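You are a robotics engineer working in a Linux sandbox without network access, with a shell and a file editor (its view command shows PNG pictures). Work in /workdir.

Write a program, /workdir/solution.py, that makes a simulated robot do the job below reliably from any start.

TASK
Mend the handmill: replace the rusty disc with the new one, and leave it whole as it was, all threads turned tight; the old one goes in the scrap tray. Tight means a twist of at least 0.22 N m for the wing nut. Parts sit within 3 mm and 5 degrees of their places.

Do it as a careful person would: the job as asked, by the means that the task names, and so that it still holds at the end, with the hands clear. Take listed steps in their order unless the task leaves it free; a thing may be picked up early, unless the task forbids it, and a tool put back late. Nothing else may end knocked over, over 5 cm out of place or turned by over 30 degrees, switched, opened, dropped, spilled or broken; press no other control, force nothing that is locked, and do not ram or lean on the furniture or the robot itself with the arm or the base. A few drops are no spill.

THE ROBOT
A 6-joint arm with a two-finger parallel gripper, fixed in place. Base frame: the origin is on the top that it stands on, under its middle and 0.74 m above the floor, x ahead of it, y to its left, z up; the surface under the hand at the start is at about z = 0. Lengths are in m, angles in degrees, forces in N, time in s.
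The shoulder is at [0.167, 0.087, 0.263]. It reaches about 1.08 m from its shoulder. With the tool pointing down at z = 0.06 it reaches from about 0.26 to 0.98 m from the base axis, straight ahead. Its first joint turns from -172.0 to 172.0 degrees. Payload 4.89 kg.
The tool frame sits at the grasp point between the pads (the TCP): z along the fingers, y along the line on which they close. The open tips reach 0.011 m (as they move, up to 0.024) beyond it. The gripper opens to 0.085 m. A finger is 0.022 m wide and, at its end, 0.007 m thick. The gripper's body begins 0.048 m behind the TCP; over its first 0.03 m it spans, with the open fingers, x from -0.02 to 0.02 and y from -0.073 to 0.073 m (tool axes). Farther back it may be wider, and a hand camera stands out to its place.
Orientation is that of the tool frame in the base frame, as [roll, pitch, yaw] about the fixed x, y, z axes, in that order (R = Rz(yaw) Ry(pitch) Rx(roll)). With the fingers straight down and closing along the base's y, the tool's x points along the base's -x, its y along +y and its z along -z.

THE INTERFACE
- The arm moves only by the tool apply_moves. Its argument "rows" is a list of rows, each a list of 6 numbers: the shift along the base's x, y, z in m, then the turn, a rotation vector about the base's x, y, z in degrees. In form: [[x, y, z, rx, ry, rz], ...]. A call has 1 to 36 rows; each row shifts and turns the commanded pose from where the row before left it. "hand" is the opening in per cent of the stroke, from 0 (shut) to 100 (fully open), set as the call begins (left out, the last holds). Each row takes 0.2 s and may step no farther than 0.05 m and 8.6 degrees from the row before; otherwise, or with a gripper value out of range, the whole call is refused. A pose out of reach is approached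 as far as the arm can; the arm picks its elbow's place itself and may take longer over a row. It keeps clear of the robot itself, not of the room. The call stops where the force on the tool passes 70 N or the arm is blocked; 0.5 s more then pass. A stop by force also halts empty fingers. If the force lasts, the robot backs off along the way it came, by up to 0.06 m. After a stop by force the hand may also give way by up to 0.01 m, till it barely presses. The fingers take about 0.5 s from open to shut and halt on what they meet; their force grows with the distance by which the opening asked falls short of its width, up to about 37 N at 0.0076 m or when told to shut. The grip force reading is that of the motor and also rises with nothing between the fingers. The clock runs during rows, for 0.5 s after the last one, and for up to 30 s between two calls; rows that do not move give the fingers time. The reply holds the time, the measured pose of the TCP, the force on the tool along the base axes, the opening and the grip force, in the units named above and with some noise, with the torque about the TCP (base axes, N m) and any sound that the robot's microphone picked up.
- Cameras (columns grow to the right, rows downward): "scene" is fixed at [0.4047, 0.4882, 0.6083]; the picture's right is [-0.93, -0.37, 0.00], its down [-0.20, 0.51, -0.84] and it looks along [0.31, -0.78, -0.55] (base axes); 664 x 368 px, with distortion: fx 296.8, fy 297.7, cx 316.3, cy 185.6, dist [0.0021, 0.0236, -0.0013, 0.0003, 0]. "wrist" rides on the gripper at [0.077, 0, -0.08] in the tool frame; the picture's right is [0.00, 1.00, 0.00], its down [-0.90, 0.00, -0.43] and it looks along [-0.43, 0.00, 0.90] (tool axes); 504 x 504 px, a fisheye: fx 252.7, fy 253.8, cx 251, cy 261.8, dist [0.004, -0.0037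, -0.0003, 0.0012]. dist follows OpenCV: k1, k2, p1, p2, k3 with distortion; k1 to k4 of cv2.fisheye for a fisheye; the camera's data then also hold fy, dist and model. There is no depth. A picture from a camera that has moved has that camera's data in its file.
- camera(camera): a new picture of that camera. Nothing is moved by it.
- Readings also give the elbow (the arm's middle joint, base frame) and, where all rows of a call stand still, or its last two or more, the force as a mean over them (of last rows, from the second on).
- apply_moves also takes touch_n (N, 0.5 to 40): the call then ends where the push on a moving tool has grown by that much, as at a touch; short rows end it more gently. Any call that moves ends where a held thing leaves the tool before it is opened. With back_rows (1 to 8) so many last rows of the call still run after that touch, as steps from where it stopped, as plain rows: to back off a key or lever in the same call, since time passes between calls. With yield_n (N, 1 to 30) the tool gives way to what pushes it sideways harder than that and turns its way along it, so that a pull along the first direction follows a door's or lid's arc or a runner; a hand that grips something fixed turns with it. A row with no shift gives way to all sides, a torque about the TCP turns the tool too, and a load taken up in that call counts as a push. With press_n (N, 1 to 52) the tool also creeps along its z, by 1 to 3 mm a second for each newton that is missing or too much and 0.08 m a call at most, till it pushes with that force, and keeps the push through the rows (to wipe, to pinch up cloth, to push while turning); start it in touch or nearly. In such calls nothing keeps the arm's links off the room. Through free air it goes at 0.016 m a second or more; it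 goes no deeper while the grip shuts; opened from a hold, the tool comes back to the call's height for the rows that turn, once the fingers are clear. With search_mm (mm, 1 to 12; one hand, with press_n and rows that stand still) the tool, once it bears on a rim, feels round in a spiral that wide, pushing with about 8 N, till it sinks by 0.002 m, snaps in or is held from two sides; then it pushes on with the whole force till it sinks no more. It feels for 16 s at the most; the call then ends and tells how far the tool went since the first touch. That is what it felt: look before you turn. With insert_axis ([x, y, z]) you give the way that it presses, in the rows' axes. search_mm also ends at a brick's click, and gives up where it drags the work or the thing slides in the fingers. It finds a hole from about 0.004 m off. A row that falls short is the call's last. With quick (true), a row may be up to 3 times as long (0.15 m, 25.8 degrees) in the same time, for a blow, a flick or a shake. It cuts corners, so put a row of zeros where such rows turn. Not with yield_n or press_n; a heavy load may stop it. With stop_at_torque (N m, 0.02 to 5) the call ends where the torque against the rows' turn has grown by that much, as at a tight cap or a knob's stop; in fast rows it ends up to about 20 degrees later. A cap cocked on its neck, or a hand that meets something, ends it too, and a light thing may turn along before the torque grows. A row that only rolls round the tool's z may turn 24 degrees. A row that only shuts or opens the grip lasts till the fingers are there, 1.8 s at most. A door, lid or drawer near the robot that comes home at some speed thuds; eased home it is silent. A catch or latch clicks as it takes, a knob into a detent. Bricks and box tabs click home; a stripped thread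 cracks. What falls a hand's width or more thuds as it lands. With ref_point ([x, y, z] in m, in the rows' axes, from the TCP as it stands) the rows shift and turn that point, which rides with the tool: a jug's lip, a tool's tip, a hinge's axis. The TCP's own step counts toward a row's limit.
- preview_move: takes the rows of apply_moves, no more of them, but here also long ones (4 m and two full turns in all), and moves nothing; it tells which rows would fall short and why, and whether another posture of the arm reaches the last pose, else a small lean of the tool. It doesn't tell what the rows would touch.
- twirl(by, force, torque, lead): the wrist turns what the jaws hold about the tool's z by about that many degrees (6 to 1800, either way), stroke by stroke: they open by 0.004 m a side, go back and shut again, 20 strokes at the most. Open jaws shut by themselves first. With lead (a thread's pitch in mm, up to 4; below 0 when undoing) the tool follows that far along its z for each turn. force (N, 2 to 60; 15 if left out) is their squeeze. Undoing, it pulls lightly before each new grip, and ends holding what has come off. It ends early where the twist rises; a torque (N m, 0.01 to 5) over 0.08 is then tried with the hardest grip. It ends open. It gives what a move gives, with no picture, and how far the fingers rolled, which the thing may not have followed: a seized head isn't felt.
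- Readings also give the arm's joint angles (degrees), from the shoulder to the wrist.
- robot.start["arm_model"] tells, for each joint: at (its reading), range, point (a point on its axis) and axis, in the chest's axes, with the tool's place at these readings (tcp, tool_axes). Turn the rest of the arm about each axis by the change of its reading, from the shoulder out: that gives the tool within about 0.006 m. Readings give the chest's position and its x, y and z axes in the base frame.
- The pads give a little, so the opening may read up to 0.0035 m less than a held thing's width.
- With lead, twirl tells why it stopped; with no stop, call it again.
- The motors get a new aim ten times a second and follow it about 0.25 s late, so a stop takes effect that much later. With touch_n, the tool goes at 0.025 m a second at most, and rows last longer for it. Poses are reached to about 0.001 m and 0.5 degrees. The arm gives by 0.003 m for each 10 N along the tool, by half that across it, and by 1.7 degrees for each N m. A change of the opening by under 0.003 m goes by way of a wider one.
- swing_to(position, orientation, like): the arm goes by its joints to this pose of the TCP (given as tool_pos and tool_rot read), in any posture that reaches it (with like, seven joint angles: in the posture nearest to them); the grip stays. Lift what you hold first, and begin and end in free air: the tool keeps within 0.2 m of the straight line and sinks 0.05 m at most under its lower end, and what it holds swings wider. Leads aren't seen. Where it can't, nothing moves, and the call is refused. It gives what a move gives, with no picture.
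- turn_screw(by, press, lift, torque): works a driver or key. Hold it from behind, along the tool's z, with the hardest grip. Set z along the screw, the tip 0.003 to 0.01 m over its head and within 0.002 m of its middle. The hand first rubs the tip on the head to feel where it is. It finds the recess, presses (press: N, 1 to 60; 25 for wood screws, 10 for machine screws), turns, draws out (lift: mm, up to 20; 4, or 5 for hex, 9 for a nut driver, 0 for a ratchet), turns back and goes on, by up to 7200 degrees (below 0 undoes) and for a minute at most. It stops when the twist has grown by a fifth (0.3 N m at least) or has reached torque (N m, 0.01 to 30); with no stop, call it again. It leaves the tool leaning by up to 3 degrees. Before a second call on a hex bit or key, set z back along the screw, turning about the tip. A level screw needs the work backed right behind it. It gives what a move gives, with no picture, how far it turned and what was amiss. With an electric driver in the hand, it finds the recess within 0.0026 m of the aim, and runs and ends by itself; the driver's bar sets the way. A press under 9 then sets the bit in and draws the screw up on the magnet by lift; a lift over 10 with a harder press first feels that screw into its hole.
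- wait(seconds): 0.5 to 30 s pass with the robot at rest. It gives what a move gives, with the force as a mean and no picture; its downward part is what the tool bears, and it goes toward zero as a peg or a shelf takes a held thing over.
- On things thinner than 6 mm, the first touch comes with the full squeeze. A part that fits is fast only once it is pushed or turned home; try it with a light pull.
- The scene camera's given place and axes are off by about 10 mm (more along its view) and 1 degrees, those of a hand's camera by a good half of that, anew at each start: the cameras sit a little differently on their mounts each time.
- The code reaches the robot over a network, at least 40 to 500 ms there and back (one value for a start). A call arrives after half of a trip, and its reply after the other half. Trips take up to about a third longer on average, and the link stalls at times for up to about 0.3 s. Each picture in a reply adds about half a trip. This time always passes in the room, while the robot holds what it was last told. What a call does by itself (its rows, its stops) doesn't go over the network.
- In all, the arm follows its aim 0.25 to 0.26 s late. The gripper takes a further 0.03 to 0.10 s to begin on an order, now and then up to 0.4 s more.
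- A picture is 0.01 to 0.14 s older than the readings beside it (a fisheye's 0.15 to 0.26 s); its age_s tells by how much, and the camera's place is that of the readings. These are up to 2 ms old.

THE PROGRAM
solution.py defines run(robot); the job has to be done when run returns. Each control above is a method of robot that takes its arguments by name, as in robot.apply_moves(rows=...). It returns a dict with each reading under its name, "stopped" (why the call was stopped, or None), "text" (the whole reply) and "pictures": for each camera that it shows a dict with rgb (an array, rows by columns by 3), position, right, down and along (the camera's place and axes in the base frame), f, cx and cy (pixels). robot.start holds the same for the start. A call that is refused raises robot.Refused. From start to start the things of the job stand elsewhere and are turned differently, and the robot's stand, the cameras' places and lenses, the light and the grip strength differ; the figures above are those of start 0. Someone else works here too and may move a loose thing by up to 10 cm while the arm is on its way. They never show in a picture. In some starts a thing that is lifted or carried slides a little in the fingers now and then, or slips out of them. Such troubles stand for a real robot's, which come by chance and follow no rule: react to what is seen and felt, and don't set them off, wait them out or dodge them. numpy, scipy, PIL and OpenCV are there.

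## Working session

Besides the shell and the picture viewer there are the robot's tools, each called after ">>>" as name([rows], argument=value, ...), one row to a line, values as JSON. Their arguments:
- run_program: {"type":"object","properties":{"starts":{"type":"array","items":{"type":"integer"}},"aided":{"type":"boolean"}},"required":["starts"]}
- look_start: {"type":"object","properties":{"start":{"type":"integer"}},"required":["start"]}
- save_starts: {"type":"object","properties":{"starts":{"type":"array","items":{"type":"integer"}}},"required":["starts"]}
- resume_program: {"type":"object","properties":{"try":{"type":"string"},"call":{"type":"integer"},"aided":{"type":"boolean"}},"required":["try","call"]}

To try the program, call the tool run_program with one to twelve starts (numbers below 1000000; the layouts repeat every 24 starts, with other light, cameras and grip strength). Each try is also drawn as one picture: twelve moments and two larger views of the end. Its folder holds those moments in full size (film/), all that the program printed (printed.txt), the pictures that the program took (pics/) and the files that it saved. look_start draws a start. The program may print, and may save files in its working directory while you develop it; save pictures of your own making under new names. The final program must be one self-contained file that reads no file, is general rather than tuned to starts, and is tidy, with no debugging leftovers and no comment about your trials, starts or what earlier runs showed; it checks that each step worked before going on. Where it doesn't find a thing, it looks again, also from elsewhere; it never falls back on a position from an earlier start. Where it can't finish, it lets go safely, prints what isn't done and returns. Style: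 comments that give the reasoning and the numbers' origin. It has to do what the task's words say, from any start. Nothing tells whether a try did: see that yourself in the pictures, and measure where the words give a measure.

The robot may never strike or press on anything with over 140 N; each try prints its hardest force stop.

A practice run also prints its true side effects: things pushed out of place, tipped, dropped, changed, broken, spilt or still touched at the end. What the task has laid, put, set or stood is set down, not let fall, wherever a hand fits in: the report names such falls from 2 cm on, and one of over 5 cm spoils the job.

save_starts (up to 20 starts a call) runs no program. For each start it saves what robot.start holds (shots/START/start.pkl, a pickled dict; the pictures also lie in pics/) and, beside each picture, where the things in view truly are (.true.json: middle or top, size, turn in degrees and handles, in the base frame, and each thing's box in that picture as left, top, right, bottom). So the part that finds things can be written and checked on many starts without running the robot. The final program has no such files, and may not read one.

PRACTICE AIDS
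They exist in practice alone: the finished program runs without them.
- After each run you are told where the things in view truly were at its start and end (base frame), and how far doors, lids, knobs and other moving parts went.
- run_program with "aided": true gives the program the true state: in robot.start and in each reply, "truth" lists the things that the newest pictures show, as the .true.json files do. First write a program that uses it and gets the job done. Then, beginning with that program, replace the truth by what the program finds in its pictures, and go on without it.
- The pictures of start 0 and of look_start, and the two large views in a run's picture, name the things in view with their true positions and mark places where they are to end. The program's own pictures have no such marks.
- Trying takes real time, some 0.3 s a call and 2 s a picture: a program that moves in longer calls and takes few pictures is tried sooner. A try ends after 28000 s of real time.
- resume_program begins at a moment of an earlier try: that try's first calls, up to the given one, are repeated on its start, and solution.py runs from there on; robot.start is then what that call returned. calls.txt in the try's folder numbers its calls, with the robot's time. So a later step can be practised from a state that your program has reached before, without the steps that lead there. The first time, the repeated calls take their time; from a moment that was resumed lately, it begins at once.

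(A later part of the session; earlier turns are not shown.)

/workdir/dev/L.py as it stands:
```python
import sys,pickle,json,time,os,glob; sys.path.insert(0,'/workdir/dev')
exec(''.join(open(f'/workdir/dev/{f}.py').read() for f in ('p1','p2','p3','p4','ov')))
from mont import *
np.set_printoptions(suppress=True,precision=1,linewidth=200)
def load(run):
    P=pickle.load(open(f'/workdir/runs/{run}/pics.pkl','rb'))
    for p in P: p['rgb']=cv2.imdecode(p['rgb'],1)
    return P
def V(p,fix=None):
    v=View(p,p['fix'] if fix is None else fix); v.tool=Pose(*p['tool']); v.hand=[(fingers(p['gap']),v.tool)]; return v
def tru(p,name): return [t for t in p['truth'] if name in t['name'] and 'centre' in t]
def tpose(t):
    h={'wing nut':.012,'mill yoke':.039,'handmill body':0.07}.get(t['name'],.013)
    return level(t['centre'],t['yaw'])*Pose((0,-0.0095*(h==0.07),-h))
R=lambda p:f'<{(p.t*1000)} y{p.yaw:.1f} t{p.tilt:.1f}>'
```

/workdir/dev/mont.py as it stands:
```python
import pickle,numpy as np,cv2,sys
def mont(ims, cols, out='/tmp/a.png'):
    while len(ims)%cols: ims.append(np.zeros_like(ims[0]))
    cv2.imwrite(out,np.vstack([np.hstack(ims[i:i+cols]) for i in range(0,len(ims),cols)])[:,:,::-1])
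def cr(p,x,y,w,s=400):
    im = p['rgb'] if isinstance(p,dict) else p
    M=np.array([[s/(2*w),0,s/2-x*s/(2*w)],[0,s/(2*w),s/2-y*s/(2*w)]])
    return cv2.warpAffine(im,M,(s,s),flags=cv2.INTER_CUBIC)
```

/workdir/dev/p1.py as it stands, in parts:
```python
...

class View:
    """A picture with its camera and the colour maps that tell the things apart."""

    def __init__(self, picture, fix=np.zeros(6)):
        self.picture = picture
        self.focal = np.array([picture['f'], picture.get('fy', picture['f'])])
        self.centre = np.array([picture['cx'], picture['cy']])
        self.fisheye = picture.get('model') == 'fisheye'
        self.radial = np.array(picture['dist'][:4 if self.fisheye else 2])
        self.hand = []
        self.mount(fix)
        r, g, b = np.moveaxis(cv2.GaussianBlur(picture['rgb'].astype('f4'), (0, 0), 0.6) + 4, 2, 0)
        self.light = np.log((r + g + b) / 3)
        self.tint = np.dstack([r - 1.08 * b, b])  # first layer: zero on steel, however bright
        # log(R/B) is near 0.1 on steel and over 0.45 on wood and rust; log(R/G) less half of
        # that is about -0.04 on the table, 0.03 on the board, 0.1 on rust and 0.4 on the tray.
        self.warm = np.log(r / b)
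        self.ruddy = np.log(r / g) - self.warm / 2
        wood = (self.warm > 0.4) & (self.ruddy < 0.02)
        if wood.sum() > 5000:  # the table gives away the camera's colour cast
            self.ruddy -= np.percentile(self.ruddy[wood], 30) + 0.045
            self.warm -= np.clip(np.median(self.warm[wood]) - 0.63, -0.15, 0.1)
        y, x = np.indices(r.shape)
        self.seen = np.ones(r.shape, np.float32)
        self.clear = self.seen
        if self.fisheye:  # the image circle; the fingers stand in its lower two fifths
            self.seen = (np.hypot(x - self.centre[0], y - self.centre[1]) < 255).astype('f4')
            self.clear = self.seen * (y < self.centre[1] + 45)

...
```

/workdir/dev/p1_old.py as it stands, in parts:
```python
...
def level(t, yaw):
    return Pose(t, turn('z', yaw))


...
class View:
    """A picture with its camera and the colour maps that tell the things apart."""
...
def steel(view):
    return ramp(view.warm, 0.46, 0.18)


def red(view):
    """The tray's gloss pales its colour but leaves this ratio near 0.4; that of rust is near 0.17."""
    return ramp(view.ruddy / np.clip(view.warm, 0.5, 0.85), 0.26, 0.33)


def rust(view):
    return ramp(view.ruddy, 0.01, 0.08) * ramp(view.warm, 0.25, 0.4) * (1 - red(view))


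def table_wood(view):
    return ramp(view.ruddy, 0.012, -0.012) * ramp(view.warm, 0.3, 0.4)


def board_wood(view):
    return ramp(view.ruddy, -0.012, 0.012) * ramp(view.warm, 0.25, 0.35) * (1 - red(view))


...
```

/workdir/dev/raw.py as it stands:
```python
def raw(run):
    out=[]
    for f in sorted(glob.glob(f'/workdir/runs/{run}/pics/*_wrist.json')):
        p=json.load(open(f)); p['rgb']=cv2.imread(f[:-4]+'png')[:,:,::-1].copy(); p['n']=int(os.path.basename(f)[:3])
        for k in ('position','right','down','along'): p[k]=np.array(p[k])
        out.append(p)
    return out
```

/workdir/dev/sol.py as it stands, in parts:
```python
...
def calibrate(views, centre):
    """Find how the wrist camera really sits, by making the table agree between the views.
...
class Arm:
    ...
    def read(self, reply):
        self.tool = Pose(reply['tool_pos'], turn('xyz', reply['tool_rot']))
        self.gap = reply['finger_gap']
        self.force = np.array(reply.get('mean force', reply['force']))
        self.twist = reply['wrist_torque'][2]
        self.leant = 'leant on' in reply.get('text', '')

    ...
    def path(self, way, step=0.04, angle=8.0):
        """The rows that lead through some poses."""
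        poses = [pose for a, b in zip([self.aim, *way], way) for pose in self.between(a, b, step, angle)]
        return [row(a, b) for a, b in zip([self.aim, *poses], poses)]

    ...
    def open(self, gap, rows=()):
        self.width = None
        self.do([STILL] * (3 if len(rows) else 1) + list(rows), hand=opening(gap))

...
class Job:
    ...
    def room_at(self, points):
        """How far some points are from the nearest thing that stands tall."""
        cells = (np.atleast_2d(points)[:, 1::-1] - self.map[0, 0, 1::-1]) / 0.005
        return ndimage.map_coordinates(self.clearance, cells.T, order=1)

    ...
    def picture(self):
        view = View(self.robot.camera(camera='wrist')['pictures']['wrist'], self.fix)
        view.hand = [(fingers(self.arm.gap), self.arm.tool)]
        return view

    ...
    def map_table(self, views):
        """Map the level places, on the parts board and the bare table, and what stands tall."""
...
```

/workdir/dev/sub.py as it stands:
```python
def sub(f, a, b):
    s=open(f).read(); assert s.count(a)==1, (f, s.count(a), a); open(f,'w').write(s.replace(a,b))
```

View /tmp/a.png

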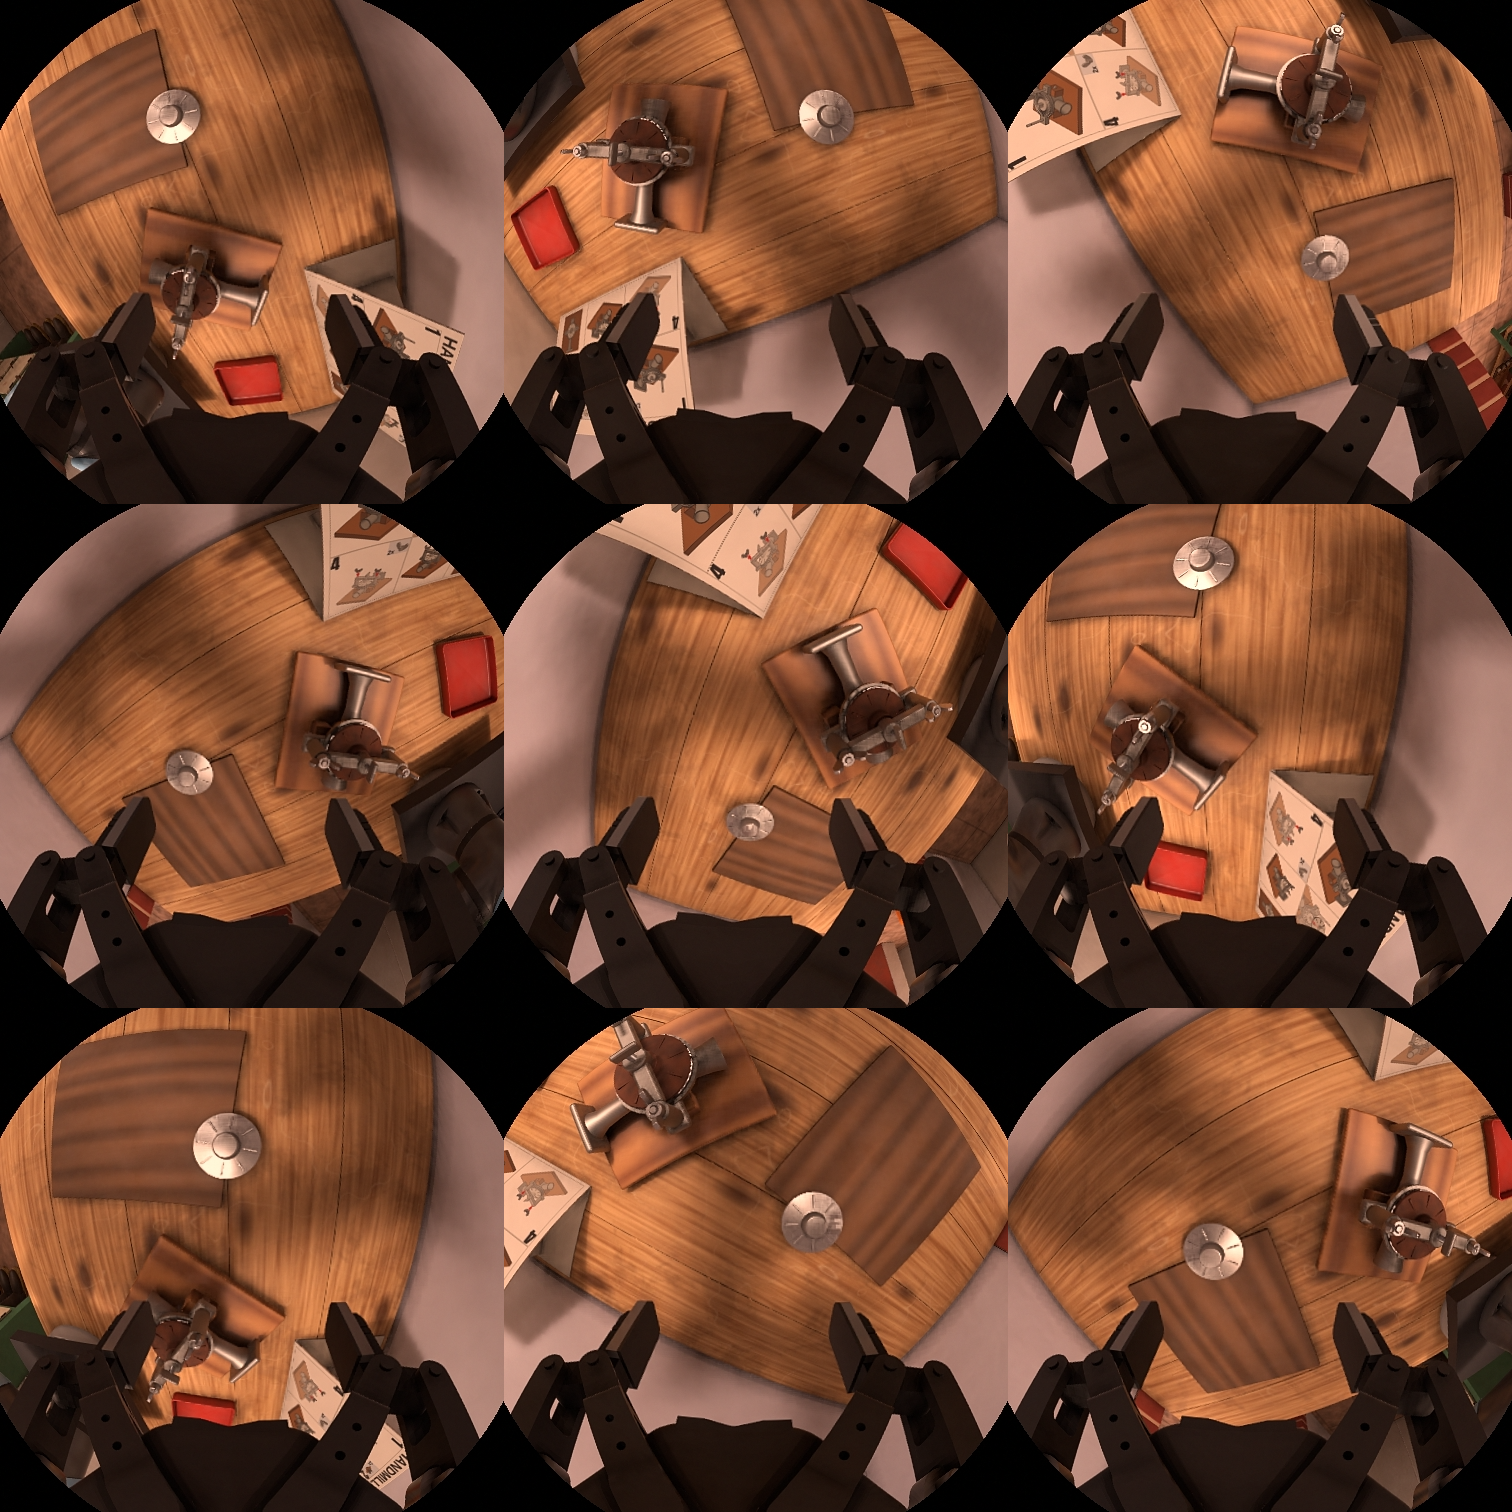

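```bash
cd /workdir/dev; cat > /tmp/a.py <<'E'
exec(open('L.py').read()); exec(open('raw.py').read())
old={}; exec(open('/workdir/dev/p1_old.py').read(),old)
np.set_printoptions(precision=2)
P=raw('042_start4014')
vs=[View(p) for p in P[1:10]]; vo=[old['View'](p) for p in P[1:10]]
for v in vo:
    w=(v.warm>0.4)&(v.ruddy<0.02); print(np.percentile(v.warm[w],[10,30,50,70,90]),w.sum())
v=vo[2]
print('leaflet',v.warm[105:110,140:145].mean(),v.ruddy[105:110,140:145].mean(),'wall',v.warm[300:310,60:70].mean(),v.ruddy[300:310,60:70].mean(),'disc',v.warm[243:248,305:310].mean(),'board',v.warm[240:260,380:420].mean(),v.ruddy[240:260,380:420].mean(),'table',v.warm[300:320,220:260].mean(),v.ruddy[300:320,220:260].mean())
g=lambda m:np.dstack([np.clip(m*255,0,255).astype('u1')]*3)
mont([vs[3].picture['rgb'],g(table_wood(vs[3])),g(steel(vs[3])),g(rust(vs[3])),g(board_wood(vs[3])),g(red(vs[3]))],3)
# cast over all unaided runs
import re
res=[]
for d in sorted(glob.glob('/workdir/runs/*'))+sorted(glob.glob('/workdir/shots/*')):
    f=sorted(glob.glob(d+'/pics/*_wrist.png'))
    if len(f)<3: continue
    im=cv2.GaussianBlur(cv2.imread(f[2]).astype('f4'),(0,0),.6)+4; b,gg,r=np.moveaxis(im,2,0); w=np.log(r/b); ru=np.log(r/gg)-w/2
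    m=(w>0.4)&(ru<0.02)
    res.append((float(np.median(w[m])),float(np.percentile(ru[m],30)),int(m.sum()),d.split('/')[-1]))
seen={}
for r in res: seen[r[3].split('start')[-1]]=r
res=sorted(seen.values()); print(len(res))
for r in res[:8]+res[-10:]: print('%.2f %.3f %d %s'%r)
res.sort(key=lambda r:r[1])
for r in res[:4]+res[-4:]: print('%.2f %.3f %d %s'%r)
E
python3 /tmp/a.py
```

```text
[0.58 0.96 1.01 1.05 1.12] 114371
[0.58 0.97 1.03 1.07 1.14] 118648
[0.53 0.9  0.99 1.04 1.11] 130089
[0.57 0.96 1.02 1.07 1.14] 121151
[0.51 0.92 0.99 1.05 1.12] 123352
[0.55 0.95 1.01 1.05 1.12] 112372
[0.73 0.97 1.02 1.06 1.13] 125481
[0.75 0.95 1.01 1.06 1.12] 136543
[0.77 0.97 1.02 1.06 1.12] 139103
leaflet 0.50300646 -0.0020664847 wall 0.43592396 0.05522985 disc 0.4087188 board 0.88329005 0.019334706 table 1.0599165 -0.037410293
81
0.51 -0.049 105860 039_start3012
0.52 -0.073 108689 041_start1070
0.55 -0.027 92375 037_start2034
0.55 -0.046 90985 041_start1038
0.57 -0.057 105046 042_start4011
0.57 -0.050 106941 038_start3021
0.57 -0.047 101292 035_start1017
0.57 -0.056 102875 039_start3006
0.67 -0.060 116754 042_start4015
0.67 -0.047 102930 039_start3022
0.68 -0.044 104013 039_start3010
0.68 -0.063 113155 037_start2018
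0.68 -0.076 121351 036_start1014
0.69 -0.051 98063 038_start3005
0.70 -0.043 99172 035_start1013
0.71 -0.030 92432 038_start3017
0.72 -0.037 103017 039_start3000
1.05 -0.009 79923 042_start4014
0.68 -0.076 121351 036_start1014
0.64 -0.075 116211 038_start3009
0.52 -0.073 108689 041_start1070
0.64 -0.069 112161 038_start3011
0.71 -0.030 92432 038_start3017
0.55 -0.027 92375 037_start2034
0.60 -0.024 83309 042_start4013
1.05 -0.009 79923 042_start4014
```

View /tmp/a.png

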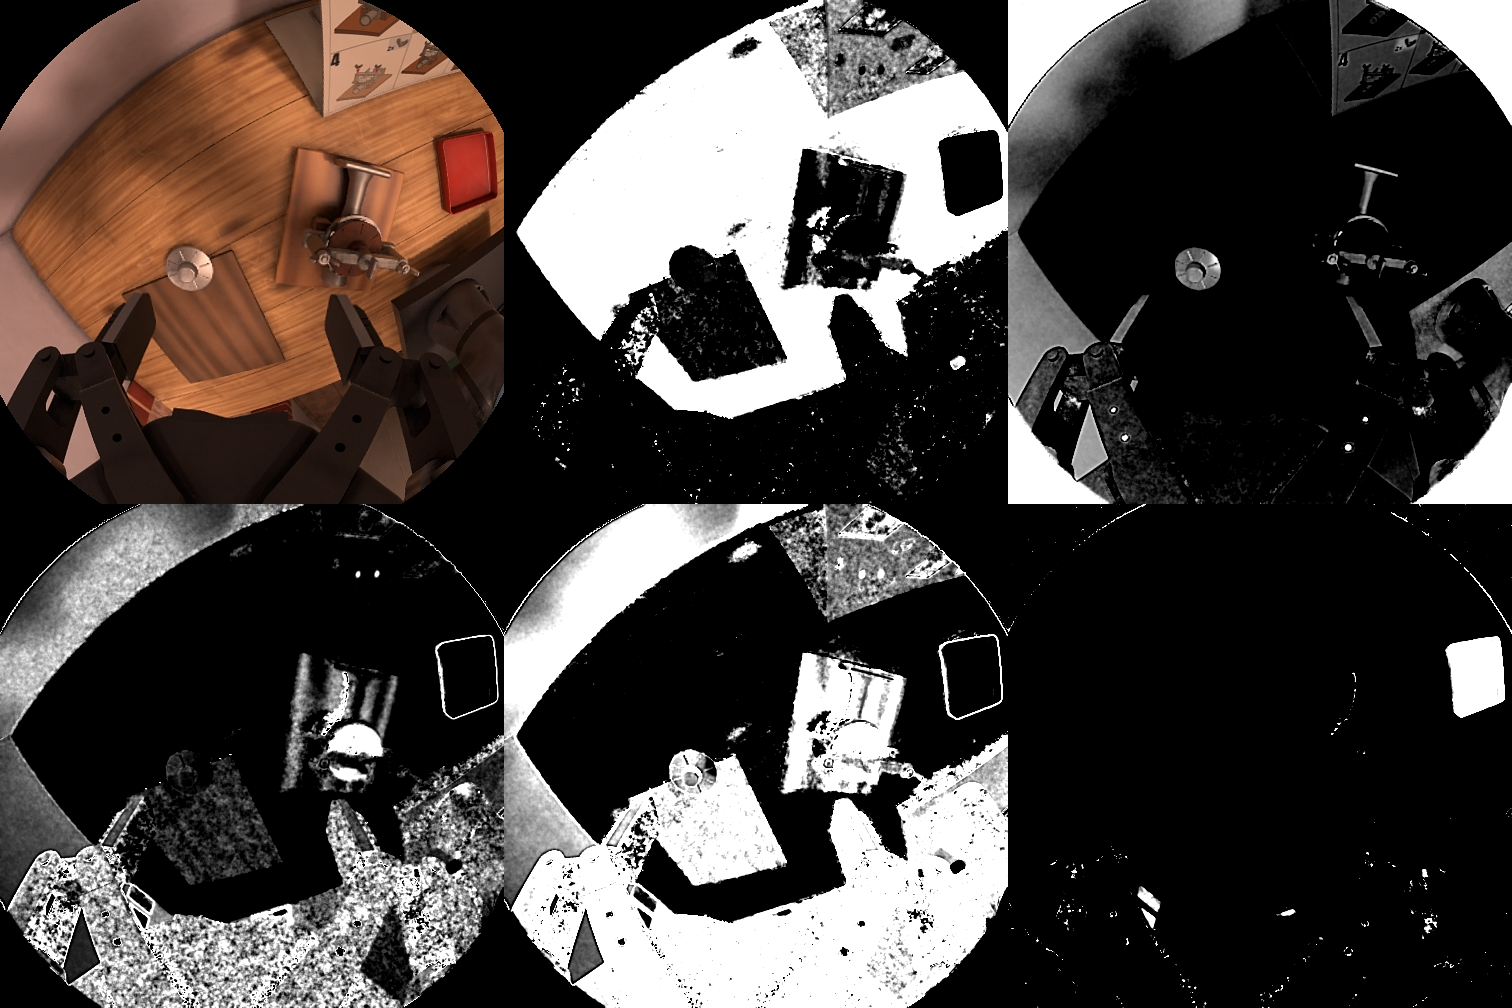

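>>> save_starts(starts=[5009,5010,5011,5012,5013,5014,5015,5016,5017,5018,5019,5020,5021,5022,5023,5024,5025,5026,5027,5028])

```text
shots/5009: start.pkl, pics/000_scene.true.json, pics/000_wrist.true.json
shots/5010: start.pkl, pics/000_scene.true.json, pics/000_wrist.true.json
shots/5011: start.pkl, pics/000_scene.true.json, pics/000_wrist.true.json
shots/5012: start.pkl, pics/000_scene.true.json, pics/000_wrist.true.json
shots/5013: start.pkl, pics/000_scene.true.json, pics/000_wrist.true.json
shots/5014: start.pkl, pics/000_scene.true.json, pics/000_wrist.true.json
shots/5015: start.pkl, pics/000_scene.true.json, pics/000_wrist.true.json
shots/5016: start.pkl, pics/000_scene.true.json, pics/000_wrist.true.json
shots/5017: start.pkl, pics/000_scene.true.json, pics/000_wrist.true.json
shots/5018: start.pkl, pics/000_scene.true.json, pics/000_wrist.true.json
shots/5019: start.pkl, pics/000_scene.true.json, pics/000_wrist.true.json
shots/5020: start.pkl, pics/000_scene.true.json, pics/000_wrist.true.json
shots/5021: start.pkl, pics/000_scene.true.json, pics/000_wrist.true.json
shots/5022: start.pkl, pics/000_scene.true.json, pics/000_wrist.true.json
shots/5023: start.pkl, pics/000_scene.true.json, pics/000_wrist.true.json
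shots/5024: start.pkl, pics/000_scene.true.json, pics/000_wrist.true.json
shots/5025: start.pkl, pics/000_scene.true.json, pics/000_wrist.true.json
shots/5026: start.pkl, pics/000_scene.true.json, pics/000_wrist.true.json
shots/5027: start.pkl, pics/000_scene.true.json, pics/000_wrist.true.json
shots/5028: start.pkl, pics/000_scene.true.json, pics/000_wrist.true.json
```

>>> save_starts(starts=[5033,5034,5035,5036,5037,5038,5039,5040,5041,5042,5043,5044,5045,5046,5047,5048,5049,5050,5051,5052])

```text
shots/5033: start.pkl, pics/000_scene.true.json, pics/000_wrist.true.json
shots/5034: start.pkl, pics/000_scene.true.json, pics/000_wrist.true.json
shots/5035: start.pkl, pics/000_scene.true.json, pics/000_wrist.true.json
shots/5036: start.pkl, pics/000_scene.true.json, pics/000_wrist.true.json
shots/5037: start.pkl, pics/000_scene.true.json, pics/000_wrist.true.json
shots/5038: start.pkl, pics/000_scene.true.json, pics/000_wrist.true.json
shots/5039: start.pkl, pics/000_scene.true.json, pics/000_wrist.true.json
shots/5040: start.pkl, pics/000_scene.true.json, pics/000_wrist.true.json
shots/5041: start.pkl, pics/000_scene.true.json, pics/000_wrist.true.json
shots/5042: start.pkl, pics/000_scene.true.json, pics/000_wrist.true.json
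shots/5043: start.pkl, pics/000_scene.true.json, pics/000_wrist.true.json
shots/5044: start.pkl, pics/000_scene.true.json, pics/000_wrist.true.json
shots/5045: start.pkl, pics/000_scene.true.json, pics/000_wrist.true.json
shots/5046: start.pkl, pics/000_scene.true.json, pics/000_wrist.true.json
shots/5047: start.pkl, pics/000_scene.true.json, pics/000_wrist.true.json
shots/5048: start.pkl, pics/000_scene.true.json, pics/000_wrist.true.json
shots/5049: start.pkl, pics/000_scene.true.json, pics/000_wrist.true.json
shots/5050: start.pkl, pics/000_scene.true.json, pics/000_wrist.true.json
shots/5051: start.pkl, pics/000_scene.true.json, pics/000_wrist.true.json
shots/5052: start.pkl, pics/000_scene.true.json, pics/000_wrist.true.json
```

>>> save_starts(starts=[5060,5061,5062,5063,5064,5065,5066,5067,5068,5069,5070,5071,5072,5073,5074,5075,5076,5077,5078,5079])

```text
shots/5060: start.pkl, pics/000_scene.true.json, pics/000_wrist.true.json
shots/5061: start.pkl, pics/000_scene.true.json, pics/000_wrist.true.json
shots/5062: start.pkl, pics/000_scene.true.json, pics/000_wrist.true.json
shots/5063: start.pkl, pics/000_scene.true.json, pics/000_wrist.true.json
shots/5064: start.pkl, pics/000_scene.true.json, pics/000_wrist.true.json
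shots/5065: start.pkl, pics/000_scene.true.json, pics/000_wrist.true.json
shots/5066: start.pkl, pics/000_scene.true.json, pics/000_wrist.true.json
shots/5067: start.pkl, pics/000_scene.true.json, pics/000_wrist.true.json
shots/5068: start.pkl, pics/000_scene.true.json, pics/000_wrist.true.json
shots/5069: start.pkl, pics/000_scene.true.json, pics/000_wrist.true.json
shots/5070: start.pkl, pics/000_scene.true.json, pics/000_wrist.true.json
shots/5071: start.pkl, pics/000_scene.true.json, pics/000_wrist.true.json
shots/5072: start.pkl, pics/000_scene.true.json, pics/000_wrist.true.json
shots/5073: start.pkl, pics/000_scene.true.json, pics/000_wrist.true.json
shots/5074: start.pkl, pics/000_scene.true.json, pics/000_wrist.true.json
shots/5075: start.pkl, pics/000_scene.true.json, pics/000_wrist.true.json
shots/5076: start.pkl, pics/000_scene.true.json, pics/000_wrist.true.json
shots/5077: start.pkl, pics/000_scene.true.json, pics/000_wrist.true.json
shots/5078: start.pkl, pics/000_scene.true.json, pics/000_wrist.true.json
shots/5079: start.pkl, pics/000_scene.true.json, pics/000_wrist.true.json
```

>>> save_starts(starts=[5084,5085,5086,5087,5088,5089,5090,5091,5092,5093,5094,5095,5096,5097,5098,5099,5100,5101,5102,5103])

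```text
shots/5084: start.pkl, pics/000_scene.true.json, pics/000_wrist.true.json
shots/5085: start.pkl, pics/000_scene.true.json, pics/000_wrist.true.json
shots/5086: start.pkl, pics/000_scene.true.json, pics/000_wrist.true.json
shots/5087: start.pkl, pics/000_scene.true.json, pics/000_wrist.true.json
shots/5088: start.pkl, pics/000_scene.true.json, pics/000_wrist.true.json
shots/5089: start.pkl, pics/000_scene.true.json, pics/000_wrist.true.json
shots/5090: start.pkl, pics/000_scene.true.json, pics/000_wrist.true.json
shots/5091: start.pkl, pics/000_scene.true.json, pics/000_wrist.true.json
shots/5092: start.pkl, pics/000_scene.true.json, pics/000_wrist.true.json
shots/5093: start.pkl, pics/000_scene.true.json, pics/000_wrist.true.json
shots/5094: start.pkl, pics/000_scene.true.json, pics/000_wrist.true.json
shots/5095: start.pkl, pics/000_scene.true.json, pics/000_wrist.true.json
shots/5096: start.pkl, pics/000_scene.true.json, pics/000_wrist.true.json
shots/5097: start.pkl, pics/000_scene.true.json, pics/000_wrist.true.json
shots/5098: start.pkl, pics/000_scene.true.json, pics/000_wrist.true.json
shots/5099: start.pkl, pics/000_scene.true.json, pics/000_wrist.true.json
shots/5100: start.pkl, pics/000_scene.true.json, pics/000_wrist.true.json
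shots/5101: start.pkl, pics/000_scene.true.json, pics/000_wrist.true.json
shots/5102: start.pkl, pics/000_scene.true.json, pics/000_wrist.true.json
shots/5103: start.pkl, pics/000_scene.true.json, pics/000_wrist.true.json
```

```bash
cd /workdir/dev; cat > /tmp/a.py <<'E'
import glob,cv2,numpy as np
ds=sorted(glob.glob('/workdir/shots/5???'))
ims=[]
for d in ds:
    im=cv2.resize(cv2.imread(d+'/pics/000_wrist.png'),(150,150),interpolation=cv2.INTER_AREA); cv2.putText(im,d[-4:],(2,12),0,.4,(0,255,255)); ims.append(im)
cv2.imwrite('/tmp/a.png',np.vstack([np.hstack(ims[i:i+10]) for i in range(0,80,10)]))
ims=[]
for d in ds:
    im=cv2.resize(cv2.imread(d+'/pics/000_scene.png'),(190,105),interpolation=cv2.INTER_AREA); cv2.putText(im,d[-4:],(2,12),0,.4,(0,255,255)); ims.append(im)
cv2.imwrite('/tmp/b.png',np.vstack([np.hstack(ims[i:i+8]) for i in range(0,80,8)]))
E
python3 /tmp/a.py
```

```text
(no output)
```

View /tmp/a.png

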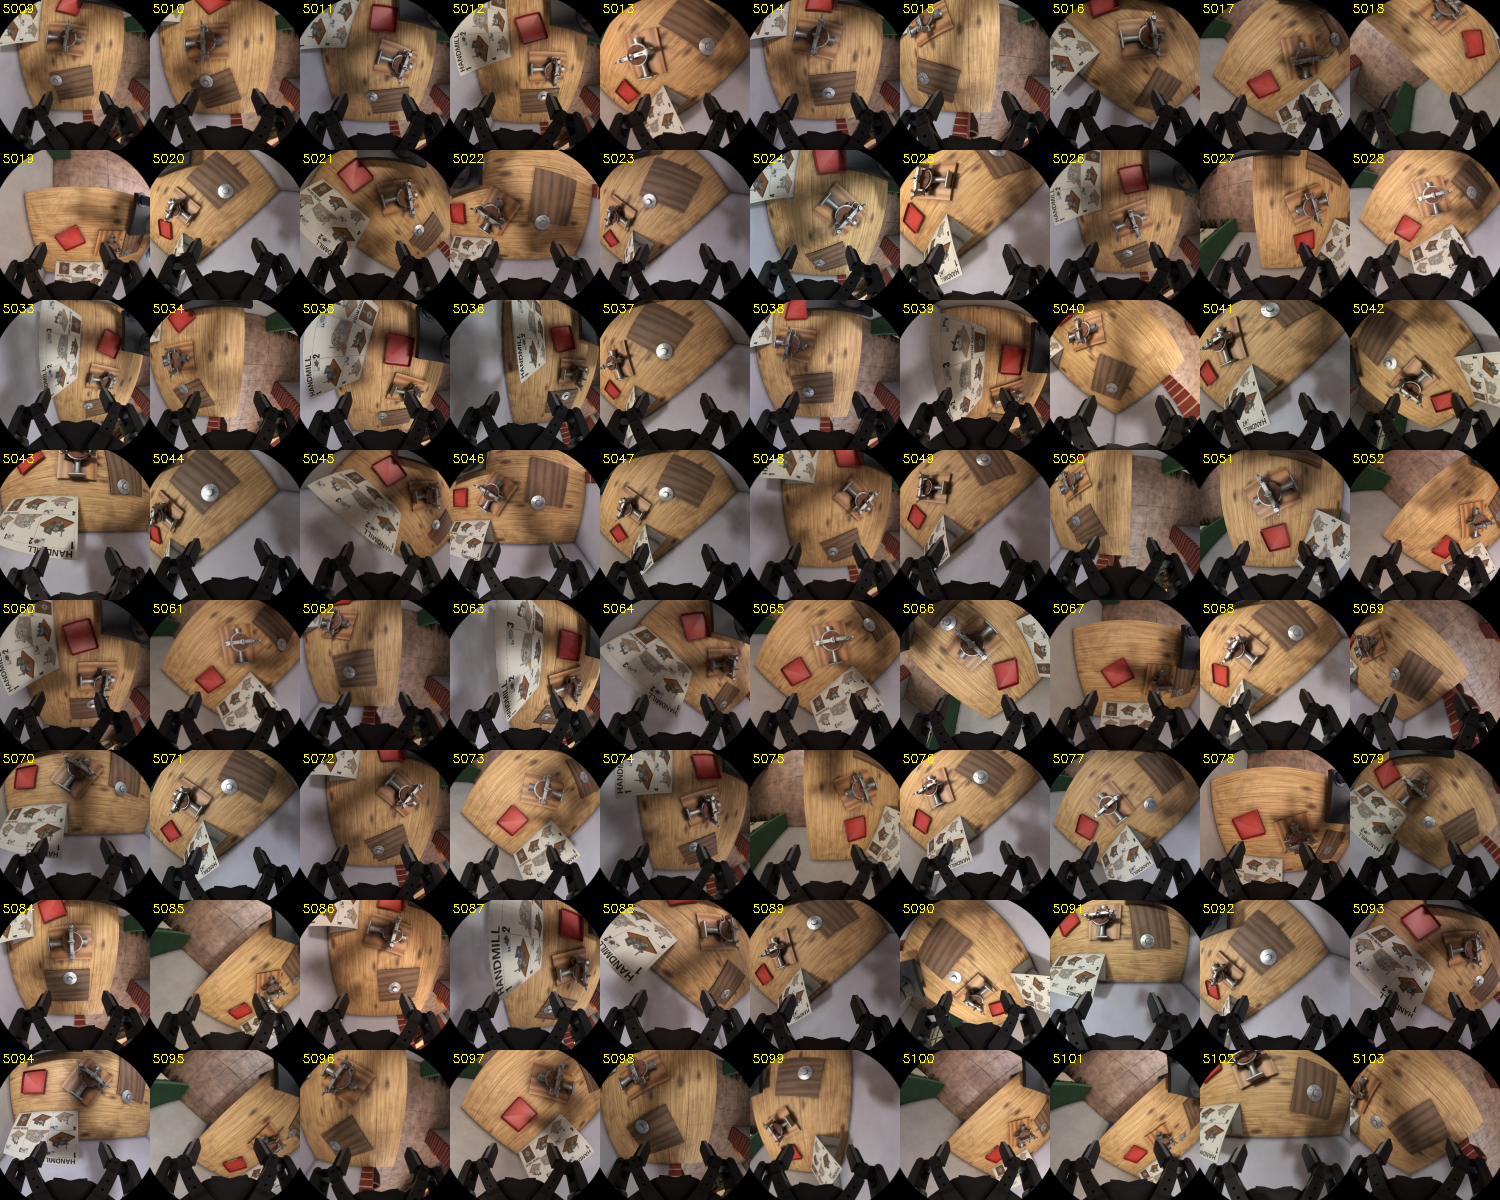

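View /tmp/b.png

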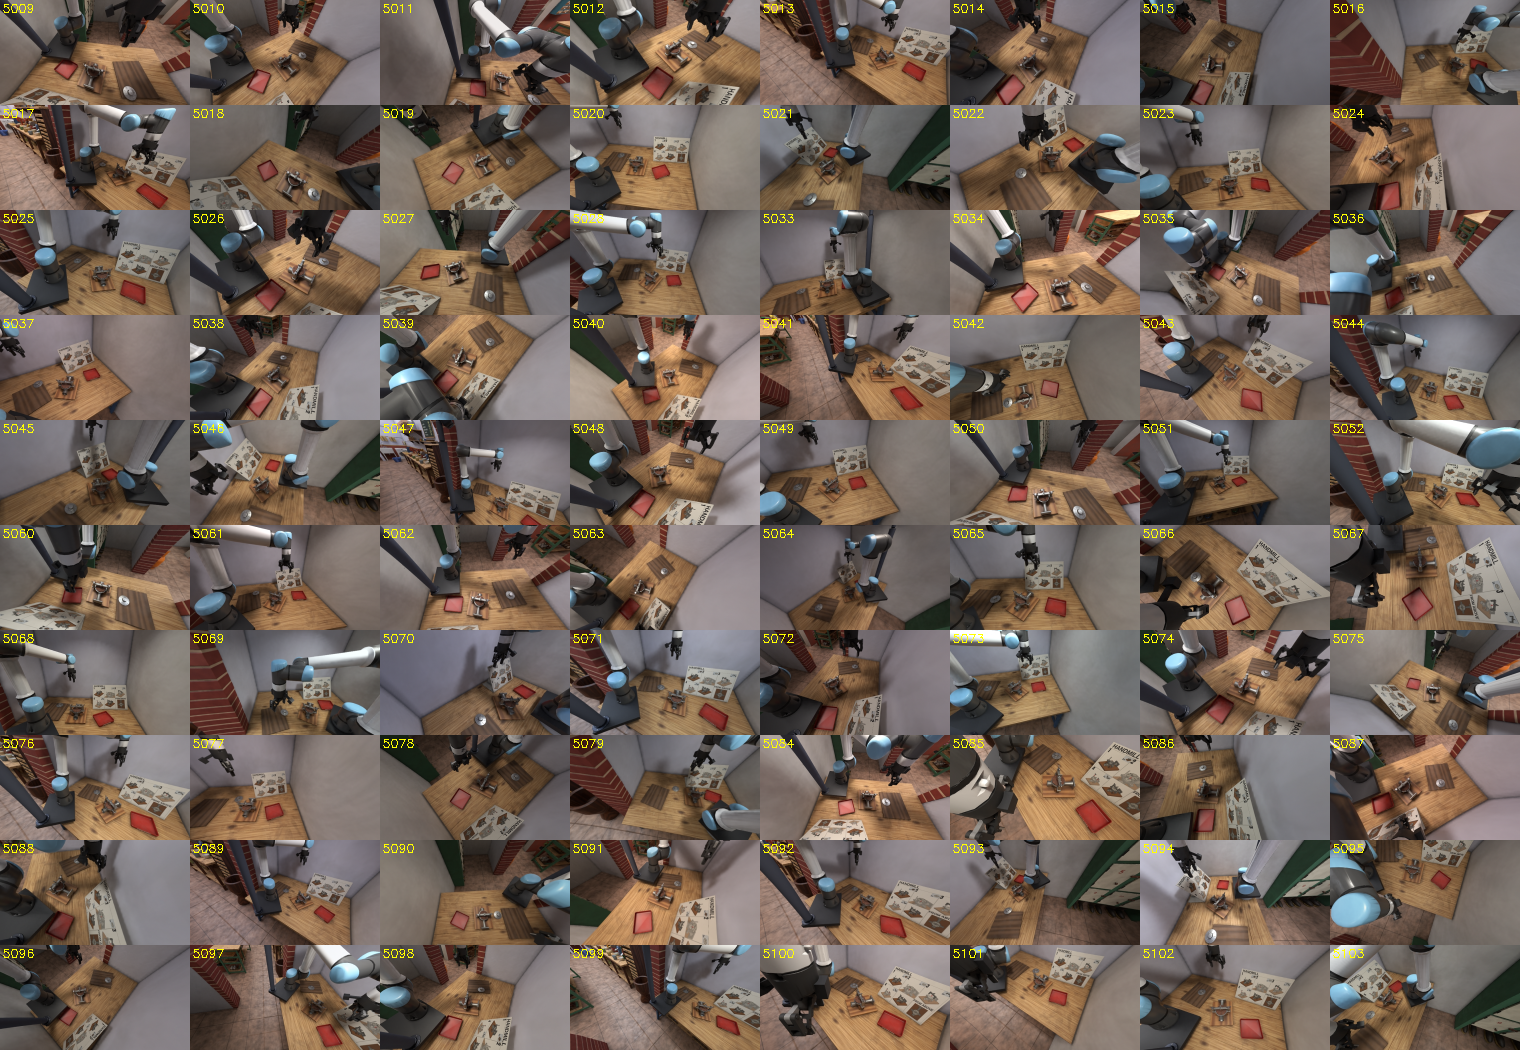

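```bash
cd /workdir/dev; cat > /tmp/e.py <<'E'
import sys; sys.path.insert(0,'/workdir/dev')
from sub import sub
sub('p1.py','''class View:
    """A picture with its camera''','''def hues(rgb):
    """How warm and how ruddy colours are.

    In white light the first is near 0.1 on steel, 0.63 on the table and over 0.45 on other wood and
    rust. The second is about -0.04 on the table, 0.03 on the board, 0.1 on rust and 0.4 on the tray.
    """
    r, g, b = np.moveaxis(np.log(rgb + 4), -1, 0)  # the 4 keeps the grain from colouring what is dark
    return r - b, (r + b) / 2 - g


def balanced(rgb):
    """A picture without its colour cast, which the table gives away: it is the yellowest big thing."""
    lit = rgb[::3, ::3].reshape(-1, 3)
    warm, ruddy = hues(lit[lit[:, 1] > 0.3 * np.percentile(lit[:, 1], 90)])
    yellow = warm / 2 - ruddy
    wood = yellow >= np.percentile(yellow, 88)
    for _ in range(3):
        wood = (abs(warm - np.median(warm[wood])) < 0.18) & (abs(ruddy - np.median(ruddy[wood])) < 0.05)
    cast, tinge = np.median(warm[wood]) - 0.63, np.percentile(ruddy[wood], 30) + 0.045
    return rgb * np.exp([-cast / 2, tinge, cast / 2]).astype('f4')


class View:
    """A picture with its camera''')
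s=open('p1.py').read()
a=s.index("        r, g, b = np.moveaxis(cv2.GaussianBlur(picture"); b=s.index("        y, x = np.indices(r.shape)")
s=s[:a]+'''        rgb = balanced(cv2.GaussianBlur(picture['rgb'].astype('f4'), (0, 0), 0.6))
        r, g, b = np.moveaxis(rgb + 4, 2, 0)
        self.light = np.log((r + g + b) / 3)
        self.tint = np.dstack([r - 1.08 * b, b])  # first layer: zero on steel, however bright
        self.warm, self.ruddy = hues(rgb)
'''+s[b:]
open('p1.py','w').write(s)
E
cp p1.py p1_042.py; python3 /tmp/e.py
cat > reg5.py <<'E'
exec(open('L.py').read())
from multiprocessing import Pool
def est(im):
    im=cv2.GaussianBlur(im.astype('f4'),(0,0),.6); o=balanced(im); k=np.log(o.reshape(-1,3).sum(0,dtype='f8')/im.reshape(-1,3).sum(0,dtype='f8')); return k[2]*2,k[1]
def one(d):
    fs=sorted(glob.glob(d+'/pics/*_wrist.png'))
    if len(fs)<25: return None
    E=np.array([est(cv2.imread(f)[:,:,::-1]) for f in fs]); m=np.median(E,0)
    w=abs(E-m).argmax(0)
    return d.split('/')[-1],m,(E-m)[w[0],0],(E-m)[w[1],1],fs[w[0]][-13:],fs[w[1]][-13:]
ds=[d for d in sorted(glob.glob('/workdir/runs/*')) if int(d.split('/')[-1][:3])>=35]
with Pool(2) as p: res=[r for r in p.map(one,ds) if r]
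print(len(res))
for r in sorted(res,key=lambda r:-abs(r[2]))[:10]: print(r[0],'cast %.2f tinge %.3f'%tuple(r[1]),'dev %.3f %.3f'%r[2:4],*r[4:])
print()
for r in sorted(res,key=lambda r:-abs(r[3]))[:10]: print(r[0],'cast %.2f tinge %.3f'%tuple(r[1]),'dev %.3f %.3f'%r[2:4],*r[4:])
for cam in ('wrist','scene'):
    out=[]
    for d in sorted(glob.glob('/workdir/shots/*')):
        im=cv2.imread(d+f'/pics/000_{cam}.png')[:,:,::-1]; e=est(im); dev=0
        for c,t in ((.45,.05),(-.45,-.05),(-.45,.06),(.45,-.06)):
            f=est(np.clip(im*np.exp([c/2,-t,-c/2]),0,255).round()); dev=max(dev,abs(f[0]-e[0]-c))
        out.append((e[0],e[1],dev,d.split('/')[-1]))
    out.sort(); print(cam,[f'{o[3]}:{o[0]:.2f}' for o in out[:6]+out[-6:]])
    out.sort(key=lambda o:o[1]); print(cam,[f'{o[3]}:{o[1]:.3f}' for o in out[:4]+out[-4:]])
    out.sort(key=lambda o:o[2]); print(cam,'synthetic dev',[f'{o[3]}:{o[2]:.3f}' for o in out[-5:]])
E
OMP_NUM_THREADS=1 timeout 570 python3 reg5.py
```

```text
80
036_start1023 cast -0.04 tinge -0.003 dev 0.076 0.008 242_wrist.png 318_wrist.png
036_start1032 cast -0.04 tinge -0.019 dev -0.071 0.013 440_wrist.png 315_wrist.png
038_start3015 cast -0.02 tinge 0.005 dev 0.070 0.009 241_wrist.png 251_wrist.png
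040_start1070 cast -0.11 tinge -0.029 dev 0.070 0.015 476_wrist.png 435_wrist.png
042_start4008 cast 0.02 tinge -0.008 dev -0.070 0.012 440_wrist.png 290_wrist.png
036_start1022 cast 0.03 tinge -0.006 dev 0.069 0.015 402_wrist.png 255_wrist.png
037_start2016 cast -0.02 tinge -0.004 dev 0.068 0.015 275_wrist.png 287_wrist.png
039_start3000 cast 0.10 tinge 0.003 dev 0.065 0.013 356_wrist.png 366_wrist.png
040_start1056 cast -0.01 tinge -0.013 dev 0.063 0.009 255_wrist.png 322_wrist.png
038_start3001 cast 0.02 tinge -0.020 dev 0.062 0.009 251_wrist.png 033_wrist.png

041_start134 cast -0.00 tinge 0.007 dev 0.026 0.017 238_wrist.png 400_wrist.png
036_start1022 cast 0.03 tinge -0.006 dev 0.069 0.015 402_wrist.png 255_wrist.png
040_start1070 cast -0.11 tinge -0.029 dev 0.070 0.015 476_wrist.png 435_wrist.png
037_start2016 cast -0.02 tinge -0.004 dev 0.068 0.015 275_wrist.png 287_wrist.png
036_start1038 cast -0.06 tinge -0.007 dev -0.050 0.015 317_wrist.png 424_wrist.png
039_start3014 cast -0.02 tinge -0.014 dev 0.055 0.015 399_wrist.png 324_wrist.png
037_start2024 cast -0.01 tinge -0.010 dev 0.054 0.015 262_wrist.png 275_wrist.png
039_start3020 cast -0.01 tinge -0.023 dev -0.040 0.014 396_wrist.png 396_wrist.png
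037_start2038 cast -0.01 tinge -0.015 dev -0.038 0.014 266_wrist.png 266_wrist.png
041_start1038 cast -0.06 tinge -0.007 dev 0.043 0.014 261_wrist.png 355_wrist.png
wrist ['5024:-0.12', '27:-0.12', '14:-0.11', '5071:-0.10', '5077:-0.09', '5094:-0.08', '5021:0.07', '5075:0.07', '5086:0.11', '38:0.12', '28:0.12', '26:0.18']
wrist ['5042:-0.042', '5102:-0.032', '5091:-0.032', '12:-0.031', '6:0.018', '5093:0.019', '28:0.020', '24:0.020']
wrist synthetic dev ['5016:0.024', '5079:0.024', '5011:0.024', '38:0.025', '5074:0.025']
scene ['20:-0.25', '7:-0.12', '5070:-0.11', '26:-0.09', '5071:-0.08', '30:-0.08', '5017:0.08', '5085:0.08', '5041:0.08', '5040:0.08', '0:0.13', '21:0.13']
scene ['5052:-0.038', '5068:-0.034', '5073:-0.032', '20:-0.029', '24:0.017', '5037:0.019', '5087:0.020', '5070:0.022']
scene synthetic dev ['5078:0.026', '5064:0.028', '6:0.028', '0:0.028', '9:0.029']
```

```bash
cd /workdir/dev; cp p1_042.py p1_old.py; cat > /tmp/a.py <<'E'
exec(open('L.py').read()); exec(open('raw.py').read())
old={}; exec(open('/workdir/dev/p1_old.py').read(),old)
P=raw('042_start4014'); ims=[]
for VV in (old['View'],View):
    vs=[VV(p) for p in P[1:10]]
    j=Job.__new__(Job); j.mill=level((0.299,0.168,0),-127); j.tray=level((0.283,-0.161,0),-99)
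    class A:
        axis=np.array([0.05,0.05]); keep_to=lambda s,p:None
    j.arm=A()
    fix,sup=calibrate(vs,j.mill.t); j.map_table(vs); print(fix*1e3,sup,j.room_at([(0.547,0.129,0)]))
    im=np.dstack([np.clip(j.clearance*1500,0,255),np.clip(j.flat*2500,0,255),j.floor*20000]).astype('u1')
    c=((np.array([0.547,0.129])-j.map[0,0,:2])/0.005).astype(int); cv2.circle(im,tuple(map(int,c)),3,(255,255,255),-1)
    ims.append(cv2.resize(im[::-1],None,fx=2,fy=2))
mont(ims,2)
E
python3 /tmp/a.py; OMP_NUM_THREADS=1 timeout 500 python3 reg1.py
```

```text
[ 6.   7.6 -2.  -5.5  3.  -4.6] 1636 [0.1]
[ 6.   7.5 -2.  -5.5  3.  -4.6] 1647 [0.]
wing nut 172 old ['0.41', '0.52', '0.60', '0.67'] new ['0.41', '0.51', '0.59', '0.66']
    025_start121 0.032 0.41 0.41
    040_start1070 0.022 0.51 0.49
    040_start1070 0.022 0.52 0.50
    025_start121 0.032 0.51 0.51
    041_start1070 0.022 0.53 0.52
    041_start1070 0.022 0.55 0.53
    041_start134 0.022 0.53 0.55
    035_start1012 0.012 0.54 0.54
mill yoke 78 old ['0.46', '0.74', '0.77', '0.82'] new ['0.46', '0.74', '0.77', '0.82']
    026_start134 0.039 0.46 0.46
    024_start7 0.049 0.74 0.73
    036_start1023 0.049 0.75 0.74
    036_start1023 0.049 0.75 0.74
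    026_start135 0.05 0.75 0.75
    024_start103 0.049 0.77 0.75
    036_start1023 0.049 0.77 0.76
    036_start1027 0.049 0.79 0.77
new disc 85 old ['0.74', '0.75', '0.81', '0.90'] new ['0.70', '0.70', '0.79', '0.88']
    025_start131 0.023 0.74 0.70
    025_start131 0.023 0.75 0.70
    025_start131 0.023 0.74 0.71
    041_start1070 0.023 0.77 0.76
    026_start134 0.023 0.76 0.79
    040_start1070 0.023 0.77 0.76
    041_start134 0.023 0.77 0.80
    040_start1064 0.023 0.83 0.78
rusty disc 64 old ['0.94', '0.94', '0.95', '0.95'] new ['0.94', '0.94', '0.95', '0.95']
    025_start120 0.017 0.94 0.94
    035_start1016 0.017 0.94 0.94
    024_start21 0.017 0.94 0.94
    041_start1038 0.017 0.94 0.94
    040_start1062 0.017 0.94 0.95
    035_start1017 0.017 0.94 0.94
    035_start1011 0.017 0.94 0.95
    036_start1023 0.017 0.95 0.95
```

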